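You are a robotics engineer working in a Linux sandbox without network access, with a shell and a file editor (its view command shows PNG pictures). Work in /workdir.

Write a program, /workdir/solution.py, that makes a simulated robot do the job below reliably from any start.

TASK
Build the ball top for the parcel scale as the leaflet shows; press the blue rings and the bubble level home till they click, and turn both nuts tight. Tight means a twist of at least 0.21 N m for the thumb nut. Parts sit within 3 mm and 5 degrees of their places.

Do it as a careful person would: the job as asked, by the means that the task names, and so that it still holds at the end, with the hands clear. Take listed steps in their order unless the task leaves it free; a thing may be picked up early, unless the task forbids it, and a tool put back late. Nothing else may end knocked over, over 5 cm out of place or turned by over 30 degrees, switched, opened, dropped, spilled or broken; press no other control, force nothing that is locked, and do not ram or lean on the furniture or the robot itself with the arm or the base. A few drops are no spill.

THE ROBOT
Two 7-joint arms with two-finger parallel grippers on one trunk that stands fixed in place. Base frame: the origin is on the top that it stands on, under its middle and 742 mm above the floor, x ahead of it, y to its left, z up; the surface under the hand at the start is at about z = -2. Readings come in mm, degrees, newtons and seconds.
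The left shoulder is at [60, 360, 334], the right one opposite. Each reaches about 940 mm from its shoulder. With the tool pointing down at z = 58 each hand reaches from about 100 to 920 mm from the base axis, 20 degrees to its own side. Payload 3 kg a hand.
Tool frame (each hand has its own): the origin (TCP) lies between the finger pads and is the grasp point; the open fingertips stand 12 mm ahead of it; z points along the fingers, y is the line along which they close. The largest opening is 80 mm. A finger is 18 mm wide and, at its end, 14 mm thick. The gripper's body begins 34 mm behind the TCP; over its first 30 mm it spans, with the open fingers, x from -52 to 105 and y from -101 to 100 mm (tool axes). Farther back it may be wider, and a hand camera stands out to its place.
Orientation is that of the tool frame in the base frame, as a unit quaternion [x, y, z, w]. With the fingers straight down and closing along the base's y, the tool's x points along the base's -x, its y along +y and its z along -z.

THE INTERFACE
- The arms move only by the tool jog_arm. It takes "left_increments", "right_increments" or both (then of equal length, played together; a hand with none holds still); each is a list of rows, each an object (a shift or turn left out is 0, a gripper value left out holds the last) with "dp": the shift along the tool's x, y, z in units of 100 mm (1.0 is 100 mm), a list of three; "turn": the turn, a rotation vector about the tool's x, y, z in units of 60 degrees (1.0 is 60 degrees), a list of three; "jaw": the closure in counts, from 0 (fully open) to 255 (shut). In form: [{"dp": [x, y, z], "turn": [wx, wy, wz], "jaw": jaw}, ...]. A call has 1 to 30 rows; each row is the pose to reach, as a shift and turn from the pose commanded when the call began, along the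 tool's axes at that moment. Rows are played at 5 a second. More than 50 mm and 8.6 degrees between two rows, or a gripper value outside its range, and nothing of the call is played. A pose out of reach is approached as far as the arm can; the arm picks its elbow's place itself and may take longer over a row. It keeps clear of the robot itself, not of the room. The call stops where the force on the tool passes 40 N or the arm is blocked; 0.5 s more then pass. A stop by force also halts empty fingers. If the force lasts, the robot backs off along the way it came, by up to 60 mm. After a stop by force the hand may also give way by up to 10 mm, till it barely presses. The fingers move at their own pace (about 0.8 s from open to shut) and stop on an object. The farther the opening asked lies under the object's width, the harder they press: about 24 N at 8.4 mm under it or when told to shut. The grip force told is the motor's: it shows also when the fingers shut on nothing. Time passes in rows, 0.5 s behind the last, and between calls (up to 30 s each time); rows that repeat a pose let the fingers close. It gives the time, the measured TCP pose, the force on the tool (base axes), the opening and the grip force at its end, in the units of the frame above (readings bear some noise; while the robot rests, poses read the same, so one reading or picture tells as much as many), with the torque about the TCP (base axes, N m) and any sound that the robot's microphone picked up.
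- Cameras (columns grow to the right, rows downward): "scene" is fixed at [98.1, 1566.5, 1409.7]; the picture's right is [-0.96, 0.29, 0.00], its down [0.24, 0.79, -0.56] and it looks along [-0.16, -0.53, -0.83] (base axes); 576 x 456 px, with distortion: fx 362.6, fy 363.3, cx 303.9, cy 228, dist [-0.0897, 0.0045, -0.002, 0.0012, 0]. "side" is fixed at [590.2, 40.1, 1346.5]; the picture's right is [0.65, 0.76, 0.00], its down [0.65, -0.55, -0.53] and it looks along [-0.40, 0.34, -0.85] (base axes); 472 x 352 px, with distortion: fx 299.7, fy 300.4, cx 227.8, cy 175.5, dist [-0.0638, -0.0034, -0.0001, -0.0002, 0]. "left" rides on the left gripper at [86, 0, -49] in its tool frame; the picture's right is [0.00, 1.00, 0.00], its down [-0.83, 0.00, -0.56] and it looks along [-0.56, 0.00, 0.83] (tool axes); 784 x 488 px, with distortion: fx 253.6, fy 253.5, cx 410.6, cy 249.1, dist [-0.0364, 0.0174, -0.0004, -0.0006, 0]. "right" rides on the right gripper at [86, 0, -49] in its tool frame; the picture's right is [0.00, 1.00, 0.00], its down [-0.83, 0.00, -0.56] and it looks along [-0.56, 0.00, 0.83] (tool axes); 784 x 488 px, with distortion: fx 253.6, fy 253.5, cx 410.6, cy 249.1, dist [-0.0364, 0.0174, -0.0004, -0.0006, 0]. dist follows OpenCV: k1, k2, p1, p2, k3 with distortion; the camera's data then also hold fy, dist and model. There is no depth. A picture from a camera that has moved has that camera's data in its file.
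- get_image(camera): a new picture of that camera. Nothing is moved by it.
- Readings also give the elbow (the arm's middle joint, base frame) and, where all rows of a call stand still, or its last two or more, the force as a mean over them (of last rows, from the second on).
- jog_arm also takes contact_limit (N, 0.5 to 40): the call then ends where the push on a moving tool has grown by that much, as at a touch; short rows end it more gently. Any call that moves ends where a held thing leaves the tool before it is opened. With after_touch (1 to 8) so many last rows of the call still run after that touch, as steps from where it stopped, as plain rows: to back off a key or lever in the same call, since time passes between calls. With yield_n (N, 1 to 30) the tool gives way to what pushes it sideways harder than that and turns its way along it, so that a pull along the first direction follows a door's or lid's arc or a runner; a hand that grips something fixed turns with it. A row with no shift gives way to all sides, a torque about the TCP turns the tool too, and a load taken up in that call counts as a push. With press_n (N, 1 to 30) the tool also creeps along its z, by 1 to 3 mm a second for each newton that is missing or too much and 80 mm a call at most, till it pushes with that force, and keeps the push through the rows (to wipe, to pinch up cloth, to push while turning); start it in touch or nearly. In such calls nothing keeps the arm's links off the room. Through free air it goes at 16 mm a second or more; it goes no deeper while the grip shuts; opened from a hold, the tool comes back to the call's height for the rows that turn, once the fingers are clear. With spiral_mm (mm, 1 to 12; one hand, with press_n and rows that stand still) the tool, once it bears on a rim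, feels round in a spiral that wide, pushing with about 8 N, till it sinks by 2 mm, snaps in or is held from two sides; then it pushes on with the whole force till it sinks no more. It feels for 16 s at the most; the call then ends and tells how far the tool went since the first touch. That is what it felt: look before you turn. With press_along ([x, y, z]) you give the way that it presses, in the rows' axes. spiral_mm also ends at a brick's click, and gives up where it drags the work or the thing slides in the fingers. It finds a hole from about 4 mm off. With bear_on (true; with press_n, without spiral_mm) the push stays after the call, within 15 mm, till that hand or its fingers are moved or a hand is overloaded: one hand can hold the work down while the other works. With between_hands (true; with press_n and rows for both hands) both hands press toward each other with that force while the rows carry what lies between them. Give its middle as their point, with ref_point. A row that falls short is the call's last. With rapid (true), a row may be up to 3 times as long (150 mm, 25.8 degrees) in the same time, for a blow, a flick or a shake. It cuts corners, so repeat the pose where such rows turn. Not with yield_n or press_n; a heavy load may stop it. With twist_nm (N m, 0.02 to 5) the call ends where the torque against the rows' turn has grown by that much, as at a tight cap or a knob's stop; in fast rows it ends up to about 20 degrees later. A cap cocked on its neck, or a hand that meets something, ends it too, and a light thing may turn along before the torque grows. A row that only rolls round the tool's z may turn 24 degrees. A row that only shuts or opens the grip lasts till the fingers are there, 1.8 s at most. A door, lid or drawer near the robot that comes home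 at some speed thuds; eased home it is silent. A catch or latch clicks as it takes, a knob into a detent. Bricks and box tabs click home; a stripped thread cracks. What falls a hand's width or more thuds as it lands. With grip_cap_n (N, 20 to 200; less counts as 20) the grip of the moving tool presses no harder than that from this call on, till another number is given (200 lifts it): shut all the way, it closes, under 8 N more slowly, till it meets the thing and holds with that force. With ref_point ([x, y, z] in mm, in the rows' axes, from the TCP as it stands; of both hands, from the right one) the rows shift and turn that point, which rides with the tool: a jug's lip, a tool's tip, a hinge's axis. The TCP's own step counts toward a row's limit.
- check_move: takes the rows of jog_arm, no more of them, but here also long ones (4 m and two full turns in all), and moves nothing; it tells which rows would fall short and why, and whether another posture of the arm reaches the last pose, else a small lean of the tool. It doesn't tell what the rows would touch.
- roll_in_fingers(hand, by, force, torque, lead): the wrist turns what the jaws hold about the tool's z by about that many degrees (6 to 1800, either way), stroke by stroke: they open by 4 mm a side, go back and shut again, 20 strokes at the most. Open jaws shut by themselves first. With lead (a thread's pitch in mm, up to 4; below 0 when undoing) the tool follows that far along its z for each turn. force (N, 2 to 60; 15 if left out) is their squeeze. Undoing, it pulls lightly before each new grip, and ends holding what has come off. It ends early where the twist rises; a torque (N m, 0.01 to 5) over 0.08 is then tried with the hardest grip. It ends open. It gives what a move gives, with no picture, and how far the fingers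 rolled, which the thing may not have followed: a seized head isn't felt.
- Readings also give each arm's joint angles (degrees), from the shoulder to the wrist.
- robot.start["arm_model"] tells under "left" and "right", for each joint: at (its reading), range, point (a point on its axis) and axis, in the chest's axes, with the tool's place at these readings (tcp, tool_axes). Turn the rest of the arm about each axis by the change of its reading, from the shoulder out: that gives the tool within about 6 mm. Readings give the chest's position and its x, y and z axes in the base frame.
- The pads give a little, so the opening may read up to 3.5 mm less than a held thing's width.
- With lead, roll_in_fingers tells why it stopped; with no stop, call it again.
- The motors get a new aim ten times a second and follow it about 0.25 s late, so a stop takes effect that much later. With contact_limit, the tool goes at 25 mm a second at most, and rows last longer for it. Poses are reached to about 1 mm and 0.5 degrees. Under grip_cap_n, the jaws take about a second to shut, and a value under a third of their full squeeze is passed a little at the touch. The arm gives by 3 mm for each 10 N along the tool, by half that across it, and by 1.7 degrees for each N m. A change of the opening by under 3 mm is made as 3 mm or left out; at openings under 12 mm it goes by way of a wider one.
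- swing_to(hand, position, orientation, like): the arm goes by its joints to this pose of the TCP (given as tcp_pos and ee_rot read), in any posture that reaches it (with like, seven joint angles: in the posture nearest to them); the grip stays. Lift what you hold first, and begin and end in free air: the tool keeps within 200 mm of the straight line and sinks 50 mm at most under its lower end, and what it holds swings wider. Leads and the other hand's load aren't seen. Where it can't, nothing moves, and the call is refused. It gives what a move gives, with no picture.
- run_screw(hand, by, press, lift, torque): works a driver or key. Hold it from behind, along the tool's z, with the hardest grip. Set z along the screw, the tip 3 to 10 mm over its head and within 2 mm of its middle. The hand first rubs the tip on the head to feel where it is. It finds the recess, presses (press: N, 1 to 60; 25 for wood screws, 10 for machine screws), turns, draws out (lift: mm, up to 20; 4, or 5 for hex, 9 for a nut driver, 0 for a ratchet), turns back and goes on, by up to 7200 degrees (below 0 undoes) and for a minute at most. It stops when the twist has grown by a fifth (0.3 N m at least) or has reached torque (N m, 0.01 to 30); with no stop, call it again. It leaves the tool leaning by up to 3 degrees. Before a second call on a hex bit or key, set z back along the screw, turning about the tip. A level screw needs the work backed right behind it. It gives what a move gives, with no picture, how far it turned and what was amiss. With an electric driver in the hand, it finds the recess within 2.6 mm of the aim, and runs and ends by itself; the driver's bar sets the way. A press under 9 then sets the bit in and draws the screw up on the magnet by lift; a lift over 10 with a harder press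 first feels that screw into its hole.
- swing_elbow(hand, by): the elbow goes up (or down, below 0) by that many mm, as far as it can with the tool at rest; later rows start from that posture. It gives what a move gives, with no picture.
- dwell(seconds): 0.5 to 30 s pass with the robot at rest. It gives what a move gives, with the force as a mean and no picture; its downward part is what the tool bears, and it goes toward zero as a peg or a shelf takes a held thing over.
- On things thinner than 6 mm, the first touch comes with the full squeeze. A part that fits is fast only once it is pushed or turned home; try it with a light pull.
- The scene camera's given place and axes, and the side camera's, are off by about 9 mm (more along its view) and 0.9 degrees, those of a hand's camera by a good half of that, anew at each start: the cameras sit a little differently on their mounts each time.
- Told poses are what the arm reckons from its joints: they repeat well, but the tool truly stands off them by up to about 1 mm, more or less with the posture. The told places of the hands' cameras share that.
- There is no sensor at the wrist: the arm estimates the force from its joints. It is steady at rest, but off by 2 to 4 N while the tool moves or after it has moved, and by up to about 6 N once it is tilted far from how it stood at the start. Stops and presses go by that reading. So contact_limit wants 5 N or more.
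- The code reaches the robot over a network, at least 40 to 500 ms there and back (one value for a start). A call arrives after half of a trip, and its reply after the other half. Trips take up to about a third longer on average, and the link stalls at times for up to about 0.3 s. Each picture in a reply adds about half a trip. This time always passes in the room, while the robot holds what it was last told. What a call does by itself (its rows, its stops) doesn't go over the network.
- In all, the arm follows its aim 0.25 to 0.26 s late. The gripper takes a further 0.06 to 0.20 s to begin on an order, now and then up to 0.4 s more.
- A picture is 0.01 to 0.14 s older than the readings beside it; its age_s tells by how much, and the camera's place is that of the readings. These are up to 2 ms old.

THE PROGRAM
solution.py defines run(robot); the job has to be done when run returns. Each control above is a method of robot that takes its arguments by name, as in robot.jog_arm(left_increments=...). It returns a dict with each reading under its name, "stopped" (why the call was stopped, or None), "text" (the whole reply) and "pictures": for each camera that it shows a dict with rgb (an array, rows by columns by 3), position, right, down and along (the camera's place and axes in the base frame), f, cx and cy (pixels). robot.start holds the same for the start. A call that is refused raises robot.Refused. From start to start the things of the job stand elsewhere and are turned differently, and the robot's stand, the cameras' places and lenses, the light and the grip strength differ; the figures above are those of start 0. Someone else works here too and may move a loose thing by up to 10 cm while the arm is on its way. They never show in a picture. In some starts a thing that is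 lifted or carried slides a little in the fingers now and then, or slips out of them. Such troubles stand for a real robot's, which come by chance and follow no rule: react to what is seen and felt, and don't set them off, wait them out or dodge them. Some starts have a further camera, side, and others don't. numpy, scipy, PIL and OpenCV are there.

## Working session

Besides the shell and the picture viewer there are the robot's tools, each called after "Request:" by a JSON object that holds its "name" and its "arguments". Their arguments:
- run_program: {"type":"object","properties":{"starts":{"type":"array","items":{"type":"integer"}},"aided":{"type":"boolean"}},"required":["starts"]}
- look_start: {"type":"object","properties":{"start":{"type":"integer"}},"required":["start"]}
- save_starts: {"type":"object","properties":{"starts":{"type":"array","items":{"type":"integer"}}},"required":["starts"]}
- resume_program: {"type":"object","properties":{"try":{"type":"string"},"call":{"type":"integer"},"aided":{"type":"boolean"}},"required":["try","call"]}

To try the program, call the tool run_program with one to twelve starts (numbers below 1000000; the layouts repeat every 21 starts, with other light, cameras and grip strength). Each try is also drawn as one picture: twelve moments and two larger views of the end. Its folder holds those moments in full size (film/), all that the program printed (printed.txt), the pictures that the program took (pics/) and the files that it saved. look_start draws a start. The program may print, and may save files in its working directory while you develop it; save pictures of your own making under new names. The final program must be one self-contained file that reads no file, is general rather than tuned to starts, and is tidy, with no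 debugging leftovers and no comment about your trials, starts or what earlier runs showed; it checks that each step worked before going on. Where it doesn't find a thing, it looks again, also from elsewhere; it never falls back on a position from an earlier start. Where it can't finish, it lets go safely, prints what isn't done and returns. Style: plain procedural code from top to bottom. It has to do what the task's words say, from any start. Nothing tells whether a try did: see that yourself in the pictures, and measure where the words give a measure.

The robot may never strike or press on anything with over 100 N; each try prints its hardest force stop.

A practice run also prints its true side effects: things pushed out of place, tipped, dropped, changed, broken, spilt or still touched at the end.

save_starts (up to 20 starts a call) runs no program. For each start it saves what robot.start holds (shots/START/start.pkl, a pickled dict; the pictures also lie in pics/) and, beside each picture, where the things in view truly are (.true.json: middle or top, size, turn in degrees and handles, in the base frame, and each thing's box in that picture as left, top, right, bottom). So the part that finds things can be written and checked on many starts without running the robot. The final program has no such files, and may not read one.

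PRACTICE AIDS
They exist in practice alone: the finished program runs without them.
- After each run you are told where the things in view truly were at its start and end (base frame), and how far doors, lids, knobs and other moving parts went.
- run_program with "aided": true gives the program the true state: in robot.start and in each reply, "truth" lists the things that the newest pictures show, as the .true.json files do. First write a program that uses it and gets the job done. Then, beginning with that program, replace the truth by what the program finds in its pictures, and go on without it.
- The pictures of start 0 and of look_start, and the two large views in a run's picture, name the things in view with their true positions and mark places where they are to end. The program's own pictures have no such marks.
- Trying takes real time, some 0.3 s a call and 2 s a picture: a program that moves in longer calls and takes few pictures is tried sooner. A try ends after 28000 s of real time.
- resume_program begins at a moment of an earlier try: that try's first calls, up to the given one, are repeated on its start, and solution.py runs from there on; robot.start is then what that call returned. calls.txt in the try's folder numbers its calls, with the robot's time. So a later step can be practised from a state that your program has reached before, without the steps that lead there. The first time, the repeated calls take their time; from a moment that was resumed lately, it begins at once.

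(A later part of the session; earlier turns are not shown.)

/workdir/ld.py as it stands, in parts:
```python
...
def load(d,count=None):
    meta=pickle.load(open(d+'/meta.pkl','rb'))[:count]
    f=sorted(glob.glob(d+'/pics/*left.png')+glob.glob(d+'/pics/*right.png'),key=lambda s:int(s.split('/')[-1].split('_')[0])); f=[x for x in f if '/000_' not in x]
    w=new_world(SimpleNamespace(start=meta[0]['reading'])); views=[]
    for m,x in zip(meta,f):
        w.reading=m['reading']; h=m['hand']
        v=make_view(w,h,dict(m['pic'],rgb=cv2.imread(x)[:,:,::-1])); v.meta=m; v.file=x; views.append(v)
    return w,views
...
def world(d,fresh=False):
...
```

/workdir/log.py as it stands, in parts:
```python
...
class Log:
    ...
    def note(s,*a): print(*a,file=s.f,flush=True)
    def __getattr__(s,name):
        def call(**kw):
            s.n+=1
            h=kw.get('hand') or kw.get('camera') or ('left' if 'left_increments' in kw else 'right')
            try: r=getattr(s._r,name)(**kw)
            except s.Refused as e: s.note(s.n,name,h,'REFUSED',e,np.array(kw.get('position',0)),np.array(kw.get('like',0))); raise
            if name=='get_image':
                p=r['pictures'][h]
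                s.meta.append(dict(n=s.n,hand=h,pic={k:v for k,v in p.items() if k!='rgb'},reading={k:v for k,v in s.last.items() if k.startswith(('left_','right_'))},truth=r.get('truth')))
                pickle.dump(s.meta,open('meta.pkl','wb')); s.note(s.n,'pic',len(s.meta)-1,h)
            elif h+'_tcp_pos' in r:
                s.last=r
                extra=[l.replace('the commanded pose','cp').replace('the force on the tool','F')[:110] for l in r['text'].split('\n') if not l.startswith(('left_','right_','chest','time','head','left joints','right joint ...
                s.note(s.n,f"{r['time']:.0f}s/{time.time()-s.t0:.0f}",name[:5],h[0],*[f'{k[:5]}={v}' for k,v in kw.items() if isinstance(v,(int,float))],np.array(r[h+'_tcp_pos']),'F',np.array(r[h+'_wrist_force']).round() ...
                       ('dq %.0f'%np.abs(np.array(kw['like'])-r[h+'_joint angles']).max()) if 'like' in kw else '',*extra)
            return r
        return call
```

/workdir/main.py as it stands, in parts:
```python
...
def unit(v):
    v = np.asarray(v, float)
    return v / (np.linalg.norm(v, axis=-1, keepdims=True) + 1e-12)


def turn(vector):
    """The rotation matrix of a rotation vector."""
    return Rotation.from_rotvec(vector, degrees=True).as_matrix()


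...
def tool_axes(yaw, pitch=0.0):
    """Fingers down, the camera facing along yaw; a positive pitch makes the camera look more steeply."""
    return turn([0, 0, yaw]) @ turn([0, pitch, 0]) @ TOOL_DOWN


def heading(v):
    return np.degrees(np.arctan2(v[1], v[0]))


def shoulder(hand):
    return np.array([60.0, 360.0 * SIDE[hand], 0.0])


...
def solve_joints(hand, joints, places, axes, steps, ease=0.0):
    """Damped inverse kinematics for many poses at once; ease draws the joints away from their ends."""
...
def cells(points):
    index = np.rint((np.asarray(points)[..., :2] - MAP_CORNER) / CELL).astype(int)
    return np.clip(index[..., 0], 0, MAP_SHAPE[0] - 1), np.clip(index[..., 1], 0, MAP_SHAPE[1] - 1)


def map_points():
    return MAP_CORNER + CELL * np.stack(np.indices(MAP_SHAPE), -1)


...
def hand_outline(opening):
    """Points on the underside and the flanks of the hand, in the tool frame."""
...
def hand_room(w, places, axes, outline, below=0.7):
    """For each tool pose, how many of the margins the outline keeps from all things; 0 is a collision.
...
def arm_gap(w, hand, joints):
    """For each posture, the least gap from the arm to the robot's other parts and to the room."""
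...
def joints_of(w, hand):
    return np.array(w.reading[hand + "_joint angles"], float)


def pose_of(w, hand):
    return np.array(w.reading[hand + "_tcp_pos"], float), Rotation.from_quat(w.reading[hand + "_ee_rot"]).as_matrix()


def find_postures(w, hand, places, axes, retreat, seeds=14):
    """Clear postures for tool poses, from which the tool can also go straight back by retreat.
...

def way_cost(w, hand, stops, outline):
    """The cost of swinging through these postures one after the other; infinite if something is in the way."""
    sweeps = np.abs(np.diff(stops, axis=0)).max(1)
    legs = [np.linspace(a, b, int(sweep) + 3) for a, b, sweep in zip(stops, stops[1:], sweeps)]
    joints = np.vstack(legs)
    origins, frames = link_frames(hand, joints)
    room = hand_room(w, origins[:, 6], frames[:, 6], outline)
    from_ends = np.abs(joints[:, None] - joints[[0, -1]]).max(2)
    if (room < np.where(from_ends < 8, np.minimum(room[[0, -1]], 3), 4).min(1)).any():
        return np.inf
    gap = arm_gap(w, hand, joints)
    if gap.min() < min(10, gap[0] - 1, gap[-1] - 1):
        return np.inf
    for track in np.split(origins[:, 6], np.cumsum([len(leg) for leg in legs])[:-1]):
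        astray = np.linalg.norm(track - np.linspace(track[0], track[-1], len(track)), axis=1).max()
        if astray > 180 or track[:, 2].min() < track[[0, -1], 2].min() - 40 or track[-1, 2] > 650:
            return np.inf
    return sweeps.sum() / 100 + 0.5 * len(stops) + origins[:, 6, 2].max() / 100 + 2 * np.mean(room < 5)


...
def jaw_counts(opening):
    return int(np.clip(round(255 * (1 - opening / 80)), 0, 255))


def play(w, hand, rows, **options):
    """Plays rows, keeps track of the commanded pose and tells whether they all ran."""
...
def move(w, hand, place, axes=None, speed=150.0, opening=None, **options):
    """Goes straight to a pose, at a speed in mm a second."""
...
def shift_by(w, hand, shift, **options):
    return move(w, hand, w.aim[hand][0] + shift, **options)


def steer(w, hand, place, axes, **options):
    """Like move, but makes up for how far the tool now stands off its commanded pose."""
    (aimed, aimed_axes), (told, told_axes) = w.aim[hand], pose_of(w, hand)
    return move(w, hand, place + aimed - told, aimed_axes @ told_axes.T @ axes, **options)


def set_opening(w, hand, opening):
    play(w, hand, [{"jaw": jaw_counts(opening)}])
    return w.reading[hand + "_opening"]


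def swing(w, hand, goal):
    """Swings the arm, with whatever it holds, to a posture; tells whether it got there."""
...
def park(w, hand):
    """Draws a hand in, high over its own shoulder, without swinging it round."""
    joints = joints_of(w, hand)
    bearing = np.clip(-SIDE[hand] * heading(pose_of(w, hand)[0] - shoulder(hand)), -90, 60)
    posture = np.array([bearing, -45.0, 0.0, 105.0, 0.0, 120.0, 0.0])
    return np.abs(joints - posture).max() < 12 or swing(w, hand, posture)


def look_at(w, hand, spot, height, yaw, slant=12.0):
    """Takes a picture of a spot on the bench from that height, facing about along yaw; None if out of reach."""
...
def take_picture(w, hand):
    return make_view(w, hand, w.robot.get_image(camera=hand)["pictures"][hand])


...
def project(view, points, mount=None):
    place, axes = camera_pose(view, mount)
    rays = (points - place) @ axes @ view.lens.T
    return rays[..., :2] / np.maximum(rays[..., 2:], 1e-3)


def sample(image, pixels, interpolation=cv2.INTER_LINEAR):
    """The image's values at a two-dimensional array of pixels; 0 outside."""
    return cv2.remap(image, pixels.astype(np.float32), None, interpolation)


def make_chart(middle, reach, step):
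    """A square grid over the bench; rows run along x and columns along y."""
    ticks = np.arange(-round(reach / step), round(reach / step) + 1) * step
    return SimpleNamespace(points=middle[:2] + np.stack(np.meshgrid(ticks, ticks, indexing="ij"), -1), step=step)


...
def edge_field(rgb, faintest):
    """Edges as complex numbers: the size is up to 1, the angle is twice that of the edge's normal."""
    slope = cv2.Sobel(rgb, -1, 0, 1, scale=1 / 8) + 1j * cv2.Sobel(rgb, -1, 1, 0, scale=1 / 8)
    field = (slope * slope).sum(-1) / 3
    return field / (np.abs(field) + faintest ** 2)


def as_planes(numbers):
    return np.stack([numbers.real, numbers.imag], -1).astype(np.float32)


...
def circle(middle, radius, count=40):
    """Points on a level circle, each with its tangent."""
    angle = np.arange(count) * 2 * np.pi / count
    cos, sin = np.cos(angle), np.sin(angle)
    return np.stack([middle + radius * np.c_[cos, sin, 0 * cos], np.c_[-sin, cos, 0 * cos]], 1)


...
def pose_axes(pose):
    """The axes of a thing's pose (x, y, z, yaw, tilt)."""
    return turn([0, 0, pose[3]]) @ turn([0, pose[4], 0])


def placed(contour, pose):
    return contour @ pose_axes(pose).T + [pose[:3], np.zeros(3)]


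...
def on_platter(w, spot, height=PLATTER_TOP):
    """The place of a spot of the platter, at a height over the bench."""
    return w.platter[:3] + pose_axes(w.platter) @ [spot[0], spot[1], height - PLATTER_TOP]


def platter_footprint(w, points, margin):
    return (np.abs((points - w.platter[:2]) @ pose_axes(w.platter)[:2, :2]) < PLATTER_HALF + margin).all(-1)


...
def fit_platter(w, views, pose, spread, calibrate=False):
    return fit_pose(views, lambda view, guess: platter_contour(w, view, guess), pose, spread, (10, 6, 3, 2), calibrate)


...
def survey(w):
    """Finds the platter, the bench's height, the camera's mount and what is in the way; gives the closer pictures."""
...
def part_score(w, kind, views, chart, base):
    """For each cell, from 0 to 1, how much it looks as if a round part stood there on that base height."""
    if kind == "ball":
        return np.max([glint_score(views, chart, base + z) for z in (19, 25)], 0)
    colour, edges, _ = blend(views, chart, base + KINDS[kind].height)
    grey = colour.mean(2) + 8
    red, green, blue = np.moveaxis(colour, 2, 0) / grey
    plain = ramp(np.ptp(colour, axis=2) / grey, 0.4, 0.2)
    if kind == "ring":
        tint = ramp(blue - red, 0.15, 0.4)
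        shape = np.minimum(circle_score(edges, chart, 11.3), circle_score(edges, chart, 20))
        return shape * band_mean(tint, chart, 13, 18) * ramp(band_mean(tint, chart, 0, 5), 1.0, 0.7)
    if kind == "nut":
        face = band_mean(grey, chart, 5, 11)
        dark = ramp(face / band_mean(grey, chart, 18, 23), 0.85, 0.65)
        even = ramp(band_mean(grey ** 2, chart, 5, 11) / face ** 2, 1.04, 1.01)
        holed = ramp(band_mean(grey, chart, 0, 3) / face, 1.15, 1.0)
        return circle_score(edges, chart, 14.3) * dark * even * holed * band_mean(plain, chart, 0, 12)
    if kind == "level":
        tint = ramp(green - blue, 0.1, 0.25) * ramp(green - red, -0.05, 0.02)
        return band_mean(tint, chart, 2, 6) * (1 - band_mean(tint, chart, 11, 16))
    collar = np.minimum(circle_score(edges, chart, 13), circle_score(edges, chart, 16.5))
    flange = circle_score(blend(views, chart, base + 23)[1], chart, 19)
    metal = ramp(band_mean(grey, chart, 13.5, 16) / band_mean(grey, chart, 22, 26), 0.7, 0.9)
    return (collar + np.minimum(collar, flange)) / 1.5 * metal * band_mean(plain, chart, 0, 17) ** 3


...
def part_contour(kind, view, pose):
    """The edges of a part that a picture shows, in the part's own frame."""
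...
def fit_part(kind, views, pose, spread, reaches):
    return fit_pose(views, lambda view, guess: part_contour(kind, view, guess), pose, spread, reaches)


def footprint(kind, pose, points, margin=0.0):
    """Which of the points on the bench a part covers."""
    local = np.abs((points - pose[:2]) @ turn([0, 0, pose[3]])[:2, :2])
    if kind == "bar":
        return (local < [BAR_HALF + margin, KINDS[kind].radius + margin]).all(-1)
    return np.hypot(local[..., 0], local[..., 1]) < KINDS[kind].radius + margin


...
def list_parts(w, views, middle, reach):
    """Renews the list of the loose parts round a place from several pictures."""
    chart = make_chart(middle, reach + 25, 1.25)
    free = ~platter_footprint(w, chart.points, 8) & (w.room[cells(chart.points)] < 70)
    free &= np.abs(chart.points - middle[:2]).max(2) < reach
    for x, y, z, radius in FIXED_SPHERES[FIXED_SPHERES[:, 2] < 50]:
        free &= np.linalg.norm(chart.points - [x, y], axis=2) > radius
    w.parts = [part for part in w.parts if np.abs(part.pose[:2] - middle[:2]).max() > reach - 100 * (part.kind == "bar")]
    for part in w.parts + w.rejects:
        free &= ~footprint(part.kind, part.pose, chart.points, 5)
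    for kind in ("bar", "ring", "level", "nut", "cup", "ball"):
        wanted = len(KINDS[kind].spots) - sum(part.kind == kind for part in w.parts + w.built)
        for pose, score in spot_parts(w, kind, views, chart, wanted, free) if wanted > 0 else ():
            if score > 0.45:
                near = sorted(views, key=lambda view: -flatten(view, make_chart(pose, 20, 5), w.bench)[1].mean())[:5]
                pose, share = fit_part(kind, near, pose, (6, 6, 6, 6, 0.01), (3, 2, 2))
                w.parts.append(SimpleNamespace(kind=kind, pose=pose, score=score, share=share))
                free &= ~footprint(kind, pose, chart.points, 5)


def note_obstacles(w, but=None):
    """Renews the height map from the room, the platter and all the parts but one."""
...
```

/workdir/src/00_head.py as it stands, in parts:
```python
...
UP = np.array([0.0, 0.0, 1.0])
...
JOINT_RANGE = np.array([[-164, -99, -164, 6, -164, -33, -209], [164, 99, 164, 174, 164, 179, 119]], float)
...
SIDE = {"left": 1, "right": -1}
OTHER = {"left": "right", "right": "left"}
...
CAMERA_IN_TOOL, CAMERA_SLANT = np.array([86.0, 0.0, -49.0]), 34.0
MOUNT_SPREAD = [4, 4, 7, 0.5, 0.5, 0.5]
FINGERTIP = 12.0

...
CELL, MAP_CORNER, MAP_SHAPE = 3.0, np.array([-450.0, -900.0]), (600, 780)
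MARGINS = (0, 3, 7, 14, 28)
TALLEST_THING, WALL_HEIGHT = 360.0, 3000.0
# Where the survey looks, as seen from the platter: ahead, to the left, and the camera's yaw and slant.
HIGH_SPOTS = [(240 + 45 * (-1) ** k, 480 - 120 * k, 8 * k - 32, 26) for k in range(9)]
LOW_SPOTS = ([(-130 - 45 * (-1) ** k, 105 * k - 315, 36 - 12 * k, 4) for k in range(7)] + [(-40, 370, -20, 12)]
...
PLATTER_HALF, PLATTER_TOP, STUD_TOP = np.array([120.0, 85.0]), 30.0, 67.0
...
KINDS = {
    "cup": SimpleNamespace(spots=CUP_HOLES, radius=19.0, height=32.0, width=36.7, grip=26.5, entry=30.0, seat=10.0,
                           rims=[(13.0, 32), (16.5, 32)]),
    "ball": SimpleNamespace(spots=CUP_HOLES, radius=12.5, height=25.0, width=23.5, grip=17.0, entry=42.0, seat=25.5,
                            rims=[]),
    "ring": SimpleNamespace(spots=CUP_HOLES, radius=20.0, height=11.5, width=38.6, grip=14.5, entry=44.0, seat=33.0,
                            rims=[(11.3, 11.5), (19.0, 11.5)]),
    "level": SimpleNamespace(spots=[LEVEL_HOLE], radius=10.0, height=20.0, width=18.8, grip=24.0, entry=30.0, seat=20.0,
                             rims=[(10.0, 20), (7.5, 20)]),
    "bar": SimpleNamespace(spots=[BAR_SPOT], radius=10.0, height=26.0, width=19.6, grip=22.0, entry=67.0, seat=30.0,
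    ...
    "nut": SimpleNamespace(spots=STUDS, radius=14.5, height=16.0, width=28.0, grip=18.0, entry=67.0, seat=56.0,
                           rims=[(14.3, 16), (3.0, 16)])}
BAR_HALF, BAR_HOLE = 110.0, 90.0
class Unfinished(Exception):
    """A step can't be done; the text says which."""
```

```bash
cd /workdir && python3 - <<'EOF'
s=open('src/20_planning.py').read()
s=s.replace("def way_cost(",'''def best_pose(w, hand, places, axes, costs, opening, retreat, unwound=0.0):
    """The cheapest of some tool poses that has room for the hand and a posture for the arm, or None.

    With unwound, postures are preferred from which the wrist can go on turning clockwise.
    """
    outline, best = hand_outline(opening), None
    costs = (costs + FINGER_CRAMP[hand_room(w, places, axes, outline[:FINGER_POINTS], below=0)]
             + PALM_CRAMP[hand_room(w, places, axes, outline[FINGER_POINTS:], below=0.3)])
    order = np.argsort(costs)[:np.isfinite(costs).sum()]
    order = order[np.linalg.norm(places[order] - 207 * axes[order, :, 2] - shoulder(hand) - 334 * UP, axis=1) < 815]
    for batch in (order[k:k + 36] for k in range(0, min(len(order), 360), 36)):
        if best and best.cost < costs[batch[0]] + 0.5:
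            break
        index, _, joints, cost = find_postures(w, hand, places[batch], axes[batch], retreat * UP)
        cost += costs[batch[index]] + unwound * (JOINT_RANGE[1, 6] - SIDE[hand] * joints[:, 6]) / 100
        if len(cost) and not (best and best.cost < cost.min()):
            k = batch[index[cost.argmin()]]
            best = SimpleNamespace(hand=hand, index=k, place=places[k], axes=axes[k], opening=opening,
                                   joints=joints[cost.argmin()], cost=cost.min())
    return best


def way_cost(''')
open('src/20_planning.py','w').write(s)
s=open('src/00_head.py').read()
s=s.replace("MARGINS = (0, 3, 7, 14, 28)\n","""MARGINS = (0, 3, 7, 14, 28)
# What it costs a plan when the fingers or the palm keep only so many of the margins.
FINGER_CRAMP, PALM_CRAMP = np.array([np.inf, 4, 1.2, 0.4, 0.1, 0]), np.array([np.inf, 9, 4, 1.5, 0.4, 0])
""").replace("FINGERTIP = 12.0","FINGERTIP, FINGER_POINTS = 12.0, 42\nLIFT, HOVER = 80.0, 50.0")
open('src/00_head.py','w').write(s)
s=open('src/60_parts.py').read()
s=s.replace("def footprint(",'''def likeliest_shift(kind, views, pose, shifts, spread):
    """The pose, of those shifted so, whose contour runs best along the pictures' edges, and how well it does."""
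    score = -0.05 * np.log1p(((shifts / spread) ** 2).sum(1))
    for view in views:
        points, tangents = placed(part_contour(kind, view, pose), pose).transpose(1, 0, 2)
        along = unit(project(view, points + 0.1 * tangents) - project(view, points)) @ [1j, 1]
        edges = as_planes(edge_field(view.rgb, 3.0) * view.clear)
        met = (sample(edges, project(view, points + shifts[:, None])) * as_planes(-along ** 2)).sum(2)
        score += met.mean(1) / len(views)
    return np.concatenate([pose[:3] + shifts[score.argmax()], pose[3:]]), score.max()


def shift_grid(*reaches, step=0.5):
    return np.stack(np.meshgrid(*(np.arange(-r, r + step / 2, step) for r in reaches)), -1).reshape(-1, 3)


def footprint(''')
s=s.replace("(6, 6, 6, 6, 0.01), (3, 2, 2))","(4, 4, 4 if kind == \"ball\" else 1, 6, 0.01), (3, 2, 2))")
s=s.replace("""                pose, share = fit_part(kind, near""","""                if kind == "ball":
                    pose = likeliest_shift(kind, near, pose, shift_grid(5, 5, 4, step=1) + 3 * UP, 5)[0]
                pose, share = fit_part(kind, near""")
open('src/60_parts.py','w').write(s)
EOF
cat > src/70_pick.py <<'EOF'


# ---------------------------------------------------------------- picking up

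def make_hold(kind, hand, pose, tool):
    """How a part at that pose lies in a hand at that pose."""
    return SimpleNamespace(kind=kind, hand=hand, offset=(pose[:3] - tool[0]) @ tool[1], axes=tool[1].T @ pose_axes(pose))


def held_pose(hold, tool):
    along = (tool[1] @ hold.axes)[:, 0]
    return np.array([*(tool[0] + tool[1] @ hold.offset), heading(along), -np.degrees(np.arcsin(along[2]))])


def tool_for(hold, base, yaw):
    """The tool's pose that has the held part upright with its base at that place."""
    axes = turn([0, 0, yaw]) @ hold.axes.T
    return base - axes @ hold.offset, axes


def tip_depth(axes):
    """How far the fingers' lowest corner lies under the TCP."""
    return FINGERTIP * abs(axes[2, 2]) + 9 * abs(axes[2, 0])


def base_height(w, hold):
    return held_pose(hold, pose_of(w, hold.hand))[2] - w.bench


def note_load(w, hold):
    kind = KINDS[hold.kind]
    middles = np.arange(-100, 101, 10) if hold.kind == "bar" else [0]
    outline = np.vstack([circle((x, 0, z), kind.radius + 2, 8)[:, 0] for x in middles for z in (0, kind.height)])
    w.load[hold.hand] = hold.offset + outline @ hold.axes.T


def release_height(hold):
    """How low the part's base can be taken before it is seated or the fingertips meet something."""
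    place, axes = tool_for(hold, np.zeros(3), 0)
    floor = {"ball": 42.0, "nut": 56.0}.get(hold.kind, PLATTER_TOP)
    return max(KINDS[hold.kind].seat, floor + 2 - place[2] + tip_depth(axes))


def plan_setting(w, hold, spot):
    """From which side to bring a held part to its spot, or None."""
    yaws = np.arange(0, 360, 180 if hold.kind == "bar" else 10)
    base = on_platter(w, spot, release_height(hold))
    places, axes = map(np.array, zip(*(tool_for(hold, base, w.platter[3] + yaw) for yaw in yaws)))
    off_middle = np.linalg.norm((places + axes @ CAMERA_IN_TOOL - w.platter[:3])[:, :2], axis=1)
    plan = best_pose(w, hold.hand, places, axes, (off_middle / 150) ** 2, KINDS[hold.kind].width + 9,
                     KINDS[hold.kind].entry + HOVER - release_height(hold), unwound=hold.kind == "nut")
    if plan:
        plan.yaw = yaws[plan.index]
    return plan


def plan_grasp(w, part, hand, pitch):
    """The best way for a hand to grasp a part with that pitch, or None."""
    kind, bar, options = KINDS[part.kind], part.kind == "bar", []
    for yaw in part.pose[3] + np.arange(0, 360, 180 if bar else 10):
        axes = tool_axes(yaw, pitch)
        for slide in (0, 25, -25, 50, -50, 70, -70) if bar else (0,):
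            for rise in (0, 3):
                offset = [slide, 0, kind.grip - FINGERTIP + tip_depth(axes) + rise]
                options.append((part.pose[:3] + turn([0, 0, yaw]) @ offset, axes, rise / 2 + abs(slide) / 12, yaw))
    places, axes, costs, yaws = map(np.array, zip(*options))
    plan = best_pose(w, hand, places, axes, costs, 2 * kind.radius + 12, LIFT)
    if not plan or plan.cost > 4:
        narrow = best_pose(w, hand, places, axes, costs + 1.5, 2 * kind.radius + 6, LIFT)
        plan = min(filter(None, (plan, narrow)), key=lambda option: option.cost, default=None)
    if plan:
        plan.yaw = yaws[plan.index] - part.pose[3]
        plan.hold = make_hold(part.kind, hand, np.array([*part.pose[:3], yaws[plan.index], 0]), (plan.place, plan.axes))
    return plan


def choose_grasp(w, part, spot):
    """The best grasp of either hand; it is direct if the part can go to its spot without being put down first."""
    note_obstacles(w, but=part)
    best = None
    for hand in (w.main, OTHER[w.main]):
        for pitch in (0, 12, -12, 24, -24, 36, 48):
            extra = abs(pitch) / 5 + 4 * (hand != w.main)
            plan = None if best and best.cost < extra + 0.5 else plan_grasp(w, part, hand, pitch)
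            if plan:
                setting = abs(pitch) <= KINDS[part.kind].lean and plan_setting(w, plan.hold, spot)
                plan.direct = bool(setting)
                plan.cost += extra + (max(setting.cost - 4, 0) if setting else 6)
                best = plan if not best or plan.cost < best.cost else best
    note_obstacles(w)
    return best


def use_hand(w, hand):
    """Gets the other arm out of the way, and measures this hand's camera mount on the platter if that's still due."""
    park(w, OTHER[hand])
    if not w.mount[hand].any():
        bearing = heading(w.platter[:3] - shoulder(hand))
        views = [look_at(w, hand, w.platter, height, bearing + yaw, 22) for height, yaw in ((330, 0), (240, -30), (240, 30))]
        if any(views):
            fit_platter(w, list(filter(None, views)), w.platter, (0.3, 0.3, 0.3, 0.1, 0.001), calibrate=True)


def spot_again(w, part, view):
    """The pose of a part in a close picture, or None if it isn't about where it was."""
    pose = part.pose
    if part.kind == "bar":
        pose = likeliest_shift("bar", [view], pose, shift_grid(5, 5, 0), 3)[0]
        pose, share = fit_part("bar", [view], pose, (3, 3, 1, 2, 0.01), (5, 3, 2))
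        return pose if share > 0.6 else None
    score = part_score(w, part.kind, [view], make_chart(pose, 35, 1.25), pose[2])[22:35, 22:35].max()
    pose, fit = likeliest_shift(part.kind, [view], pose, shift_grid(7, 7, 0), 3)
    pose, share = fit_part(part.kind, [view], pose, (2, 2, 0.5, 0.01, 0.01), (2, 2))
    w.robot.note("   seen again", part.kind, round(score, 2), round(fit, 2), round(share, 2), pose[:3] - part.pose[:3])
    return pose if score > 0.15 else None


def feel_down(w, hand, depth, speed=12.0):
    """Lowers the hand slowly; tells whether it went all the way without touching anything."""
    return shift_by(w, hand, -depth * UP, speed=speed, contact_limit=6)


def grip(w, hand):
    play(w, hand, [{"jaw": 255}] * 2)
    return w.reading[hand + "_opening"]


def holding(w, hold):
    return abs(w.reading[hold.hand + "_opening"] - KINDS[hold.kind].width) < 4 and "left the tool" not in w.reading["text"]


def let_go(w, hand, opening, rise):
    play(w, hand, [{"jaw": jaw_counts(opening)}] * 3)
    w.load[hand] = np.zeros((0, 3))
    shift_by(w, hand, rise * UP, speed=100)


def pick_up(w, part, grasp):
    """Looks at the part from close above, grasps it and lifts it; gives how it is held, or None."""
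    hand = grasp.hand
    use_hand(w, hand)
    set_opening(w, hand, grasp.opening)
    pose = spot_again(w, part, take_picture(w, hand)) if swing(w, hand, grasp.joints) else None
    if pose is None:
        return None
    part.pose = pose
    place, axes = tool_for(grasp.hold, pose[:3], pose[3] + grasp.yaw)
    outline = place + hand_outline(grasp.opening) @ axes.T
    free = np.clip((w.hand_maps[2][cells(outline)] + w.bench - outline[:, 2]).max() + 5, 12, LIFT - 10)
    move(w, hand, place + (free + 8) * UP, axes, speed=80)
    steer(w, hand, place + free * UP, axes, speed=30)
    feel_down(w, hand, pose_of(w, hand)[0][2] - place[2], speed=16)
    if pose_of(w, hand)[0][2] < place[2] + 4:
        if w.reading["stopped"]:
            shift_by(w, hand, 1.5 * UP)
        grip(w, hand)
        hold = make_hold(part.kind, hand, pose + [0, 0, 0, grasp.yaw, 0], pose_of(w, hand))
        hold.offset[1] = 0
        if holding(w, hold):
            w.parts = [other for other in w.parts if other is not part]
            note_load(w, hold)
            note_obstacles(w)
            shift_by(w, hand, LIFT * UP, speed=80)
            if holding(w, hold):
                return hold
    let_go(w, hand, grasp.opening, place[2] + LIFT - w.aim[hand][0][2])
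    return None
EOF
cat > src/80_place.py <<'EOF'


# ---------------------------------------------------------------- setting in

def see_held(w, hold, view):
    """Measures anew how the part lies in the fingers, where it may have slid or tilted."""
    expected = held_pose(hold, view.tool)
    if hold.kind != "ball":
        shifts = shift_grid(8, 0, 8, step=0.4) @ turn([0, 0, expected[3]]).T
        tries = [likeliest_shift(hold.kind, [view], expected + [0, 0, 0, 0, tilt], shifts, 2) for tilt in (0,)]
        pose, fit = max(tries, key=lambda found: found[1])
        pose, share = fit_part(hold.kind, [view], pose, (1, 0.5, 1, 1 if hold.kind == "bar" else 0.01, 1), (3, 2))
        w.robot.note("   held", hold.kind, round(fit, 2), round(share, 2), (pose - expected)[:3] @ pose_axes(expected), (pose - expected)[3:])
    corners = project(view, view.tool[0] + w.load[hold.hand] @ view.tool[1].T).clip(-2000, 3000)
    cv2.fillConvexPoly(view.clear, cv2.convexHull(np.rint(corners).astype(np.int32)), 0)


def track_platter(w, view):
    """Measures the platter's pose anew; tells whether it was about where it had been."""
    pose, share = fit_platter(w, [view], w.platter, (5, 5, 1, 3, 0.001))
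    w.robot.note("   platter", round(share, 2), pose[:4] - w.platter[:4])
    if share > 0.5:
        w.platter = pose
    return share > 0.5


def bring_over(w, hold, spot):
    """Carries a part to just above its spot and lines it up by eye; tells whether that worked."""
    hand, entry, plan = hold.hand, KINDS[hold.kind].entry, plan_setting(w, hold, spot)
    if not plan or not swing(w, hand, plan.joints):
        return False
    for go, height in ((move, 18), (steer, 10), (steer, 4)):
        if height > 4:
            view = take_picture(w, hand)
            see_held(w, hold, view)
            if not holding(w, hold) or not track_platter(w, view):
                return False
        if not go(w, hand, *tool_for(hold, on_platter(w, spot, entry + height), w.platter[3] + plan.yaw), speed=3 * height + 10):
            return False
    w.robot.note("   off", held_pose(hold, pose_of(w, hand))[:3] - on_platter(w, spot, entry))
    return True


def press(w, hand, force, spiral=None):
    """Presses straight down, feeling round in a spiral if one is given; tells whether something clicked."""
    options = {"spiral_mm": spiral} if spiral else {}
    play(w, hand, [{}] * 6, press_n=force, press_along=(-UP @ w.aim[hand][1]).tolist(), **options)
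    return clicked(w)


def clicked(w):
    return any(sound in str(w.reading.get("heard")) for sound in ("snap", "click"))


def insert(w, hold):
    """Lowers a lined-up part into its place, feeling for the way in if it catches; tells whether it went in."""
    kind, lowest = KINDS[hold.kind], release_height(hold)
    feel_down(w, hold.hand, base_height(w, hold) - lowest)
    w.robot.note("   base", round(base_height(w, hold), 1))
    if base_height(w, hold) > max(kind.entry - 2.5, lowest + 2):
        press(w, hold.hand, 6, spiral=3)
        if hold.kind != "nut":
            feel_down(w, hold.hand, base_height(w, hold) - lowest)
        w.robot.note("   base", round(base_height(w, hold), 1))
    return holding(w, hold) and base_height(w, hold) < max(kind.entry - 2.5, lowest + 2)


def roll_room(w, hand, opening):
    """How far the tool can roll about its axis from here, backward and forward."""
    (place, axes), room = w.aim[hand], []
    for way in (-1, 1):
        joints, angle = joints_of(w, hand), 0
        while angle < 360:
            rolled = axes @ turn([0, 0, way * (angle + 10)])
            joints, reached = solve_joints(hand, joints, place, rolled, 4)
            spare = np.minimum(joints - JOINT_RANGE[0], JOINT_RANGE[1] - joints)[0]
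            if (not reached or (spare < [3, 3, 3, 2, 3, 3, 20]).any() or arm_gap(w, hand, joints) < 3
                    or hand_room(w, place[None], rolled[None], hand_outline(opening)[FINGER_POINTS:]) < 3):
                break
            angle += 10
        room.append(angle)
    return room


def roll(w, hand, angle, step=22.0, **options):
    count = min(int(abs(angle) / step) + 1, 30)
    return play(w, hand, [{"turn": [0, 0, angle * k / count / 60]} for k in range(1, count + 1)], **options)


def tighten(w, hold, spot):
    """Runs a nut down its stud stroke by stroke till it resists hard enough; tells whether it does."""
    hand, opening, turned = hold.hand, KINDS["nut"].width + 10, 0
    start = pose_of(w, hand)[0][2]
    while turned < 12 * 360:
        stroke = roll_room(w, hand, opening)[1]
        free = roll(w, hand, stroke, twist_nm=0.3)
        turned += stroke
        loaded = w.reading[hand + "_moment"][2]
        set_opening(w, hand, opening)
        w.robot.note("   stroke", stroke, turned, loaded - w.reading[hand + "_moment"][2])
        if not free and turned > 5 * 360:
            return True
        yaw = heading(-w.aim[hand][1][:, 0])
        move(w, hand, np.append(on_platter(w, spot)[:2], start - 1 - min(turned / 360, 7)), tool_axes(yaw))
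        roll(w, hand, -(roll_room(w, hand, opening)[0] // 30 * 30))
        grip(w, hand)
    return False


def set_in(w, hold, spot):
    """Puts a held part in its place and lets go; tells whether that felt right."""
    hand, kind = hold.hand, KINDS[hold.kind]
    if not bring_over(w, hold, spot) or not insert(w, hold):
        return False
    done = True
    if hold.kind in ("ring", "level"):
        done = clicked(w) or press(w, hand, 28, spiral=2)
        w.robot.note("   pressed", done, round(base_height(w, hold), 1))
    if hold.kind == "nut":
        done = tighten(w, hold, spot)
    let_go(w, hand, kind.width + 9, kind.entry + HOVER - base_height(w, hold))
    take_picture(w, hand)
    return done
EOF
cat > src/90_run.py <<'EOF'


# ---------------------------------------------------------------- the job

def new_world(robot):
    w = SimpleNamespace(robot=robot, reading=robot.start, bench=-4.0, random=np.random.default_rng(0),
                        mount={hand: np.zeros(6) for hand in SIDE}, load={hand: np.zeros((0, 3)) for hand in SIDE},
                        built=[], parts=[], rejects=[], tall=np.zeros(MAP_SHAPE, np.float32))
    w.aim = {hand: pose_of(w, hand) for hand in SIDE}
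    return w


def take_stock(w):
    """Surveys the bench, and takes the platter and the parts out of the room's map, since they will move."""
    list_parts(w, survey(w), w.platter, 540)
    points = map_points()
    w.room[(w.room < 3.5) | platter_footprint(w, points, 8)] = 0
    for part in w.parts:
        w.room[footprint(part.kind, part.pose, points, 8) & (w.tall == 0) & (w.room < WALL_HEIGHT)] = 0
    note_obstacles(w)


def build_step(w, kind, spot):
    part = min((part for part in w.parts if part.kind == kind), key=lambda part: -part.score)
    grasp = choose_grasp(w, part, spot)
    w.robot.note("STEP", kind, spot, part.pose, grasp and (grasp.hand, round(grasp.cost, 1), grasp.direct, grasp.opening))
    hold = pick_up(w, part, grasp)
    if not set_in(w, hold, spot):
        w.robot.note("FAILED")
        if holding(w, hold):
            raise Unfinished(kind)
    w.built.append(SimpleNamespace(kind=kind, spot=spot))


def build(w):
    for kind in KINDS:
        for spot in KINDS[kind].spots:
            if not any(part.kind == kind and part.spot == spot for part in w.built):
                w.robot.save(w)
                build_step(w, kind, spot)
EOF
python3 - <<'EOF'
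s=open('/workdir/src/00_head.py').read()
for k,l in (("rims=[(13.0",24),("rims=[(11.3",12),("rims=[(10.0",12),("rims=[(14.3",0)): s=s.replace(k,f"lean={l}, "+k)
s=s.replace("rims=[]","lean=24, rims=[]")
open('/workdir/src/00_head.py','w').write(s)
s=open('/workdir/log.py').read()
s=s.replace("    def __getattr__","""    def save(s,w):
        import zlib
        d={k:v for k,v in w.__dict__.items() if k not in('robot','hand_maps','arm_map')}; d['reading']={k:v for k,v in w.reading.items() if k!='pictures'}
        open(f'state{s.n}.z','wb').write(zlib.compress(pickle.dumps(d),1)); s.note('saved',s.n)
    def __getattr__""")
s+='''def restore(w,f,keep=('reading',)):
    import zlib
    w.__dict__.update({k:v for k,v in pickle.loads(zlib.decompress(open(f,'rb').read())).items() if k not in keep})
'''
open('/workdir/log.py','w').write(s)
EOF
cat > solution.py <<'EOF'
import sys,os; sys.path.insert(0,'/workdir')
from main import *
from log import Log,restore
def run(robot):
    robot=Log(robot); w=new_world(robot)
    if robot.start['time']>5: restore(w,open('/workdir/resume.txt').read().strip()); note_obstacles(w)
    else: take_stock(w)
    build(w)
EOF
sh build.sh; cat > t9.py <<'EOF'
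from ld import *
import main
for d in sys.argv[1:]:
    w,V,hi=world(d); main.survey=lambda w:V; take_stock(w); print(d)
    for kind in KINDS:
        for spot in KINDS[kind].spots:
            p=max((p for p in w.parts if p.kind==kind),key=lambda p:p.score); t=time.time(); g=choose_grasp(w,p,spot)
            print(kind,p.pose[:2].round(),g and f"{g.hand[0]} c{g.cost:.1f} p{np.degrees(np.arcsin(g.axes[2,0])):.0f}"+' relay'*(not g.direct),f'{time.time()-t:.0f}s',end='; ')
            w.parts=[q for q in w.parts if q is not p]; w.built.append(SimpleNamespace(kind=kind,spot=spot))
    print()
EOF
python3 t9.py runs/014_start{5,48} > /tmp/o1 & python3 t9.py runs/014_start{8,9}; wait; cat /tmp/o1
```

```text
runs/014_start8 high [228.98  51.21  20.56 167.73  -0.  ] [ 5.18  3.48 -3.15 -0.1   0.15 -0.33]
    all [229.53  51.85  21.19 167.73   0.  ] [ 5.59  2.65 -3.81 -0.24  0.16 -0.35] tall 275.1066
runs/014_start8
cup [230. 396.] l c5.0 p-12 2s; cup [186. 325.] r c10.7 p-24 4s; cup [314. 340.] r c4.4 p0 1s; cup [174. 249.] l c5.1 p-12 1s; cup [277. 235.] l c3.7 p12 1s; ball [ 232. -128.] l c4.7 p0 1s; ball [394. 205.] l c3.0 p0 1s; ball [ 476. -134.] l c5.9 p0 1s; ball [ 576. -194.] l c7.8 p-12 2s; ball [422. -18.] None 0s; ring [ 178. -216.] l c4.8 p0 1s; ring [108. -88.] l c5.7 p0 1s; ring [ 329. -106.] l c4.3 p0 1s; ring [  13. -164.] l c2.4 p0 1s; ring [ 343. -231.] l c4.3 p0 1s; level [289. 180.] l c6.0 p0 2s; bar [472. 245.] l c18.8 p12 1s; nut [ 279. -158.] l c2.6 p0 1s; nut [212. -73.] l c14.3 p12 relay 1s; 
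runs/014_start9 high [511.54 485.09  24.2  231.07  -0.  ] [ 6.73  0.35 -5.84 -0.03  0.16  0.14]
    all [511.38 485.04  23.72 231.08  -0.  ] [ 5.87  0.87 -4.79  0.09  0.23  0.15] tall 274.15073
runs/014_start9
cup [392. 665.] l c0.4 p0 1s; cup [627. 706.] l c0.6 p0 1s; cup [620. 618.] l c2.9 p0 1s; cup [875. 579.] None 0s; cup [693. 668.] l c0.7 p0 1s; ball [334. 402.] l c3.7 p0 1s; ball [450. 320.] l c1.6 p0 1s; ball [350. 510.] l c2.1 p0 1s; ball [576. 310.] None 0s; ball [635. 482.] l c18.4 p12 1s; ring [202. 481.] l c4.9 p-12 1s; ring [283. 474.] l c2.5 p0 1s; ring [388. 567.] l c1.7 p0 1s; ring [369. 357.] l c3.0 p0 1s; ring [474. 158.] l c2.3 p0 1s; level [669. 785.] l c4.3 p0 1s; bar [748. 581.] l c9.8 p0 1s; nut [271. 292.] l c9.9 p-12 relay 2s; nut [626. 101.] None 1s; 
runs/014_start5
cup [141. 521.] l c4.9 p-12 1s; cup [309. 554.] l c4.5 p12 1s; cup [213. 580.] l c3.9 p12 1s; cup [416. 548.] l c0.8 p0 1s; cup [571. 608.] l c0.6 p0 1s; ball [266.  64.] l c8.4 p12 2s; ball [362.  40.] l c4.4 p0 1s; ball [441. -19.] l c6.3 p0 1s; ball [552.  64.] l c11.7 p-12 1s; ball [472. 370.] l c10.1 p24 1s; ring [ 46. 194.] l c6.7 p12 2s; ring [172. 138.] l c6.3 p12 2s; ring [103.  64.] l c4.4 p-12 2s; ring [386. 118.] l c6.8 p-12 1s; ring [642.  43.] None 0s; level [394. 419.] l c1.3 p0 1s; bar [474. 534.] l c16.5 p0 relay 1s; nut [368. 200.] l c11.9 p0 relay 3s; nut [497.  53.] l c12.7 p0 relay 2s; 
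runs/014_start48
cup [591. 806.] l c0.4 p0 1s; cup [506. 742.] l c0.4 p0 1s; cup [438. 794.] l c0.4 p0 1s; cup [571. 660.] l c0.5 p0 1s; cup [703. 578.] l c0.9 p0 1s; ball [507. 671.] l c4.4 p0 1s; ball [398. 667.] l c2.8 p0 1s; ball [511. 210.] l c4.6 p12 1s; ball [582. 375.] l c23.6 p36 relay 0s; ball [557. 139.] l c34.4 p48 relay 1s; ring [270. 462.] l c4.8 p-12 1s; ring [332. 568.] l c2.5 p0 1s; ring [361. 326.] l c5.4 p0 2s; ring [425. 291.] l c3.7 p0 1s; ring [646. 524.] l c4.8 p0 1s; level [617. 727.] l c4.3 p0 1s; bar [813. 617.] l c8.4 p-12 1s; nut [246. 566.] l c1.8 p0 1s; nut [485. 142.] l c0.9 p0 1s; 
```

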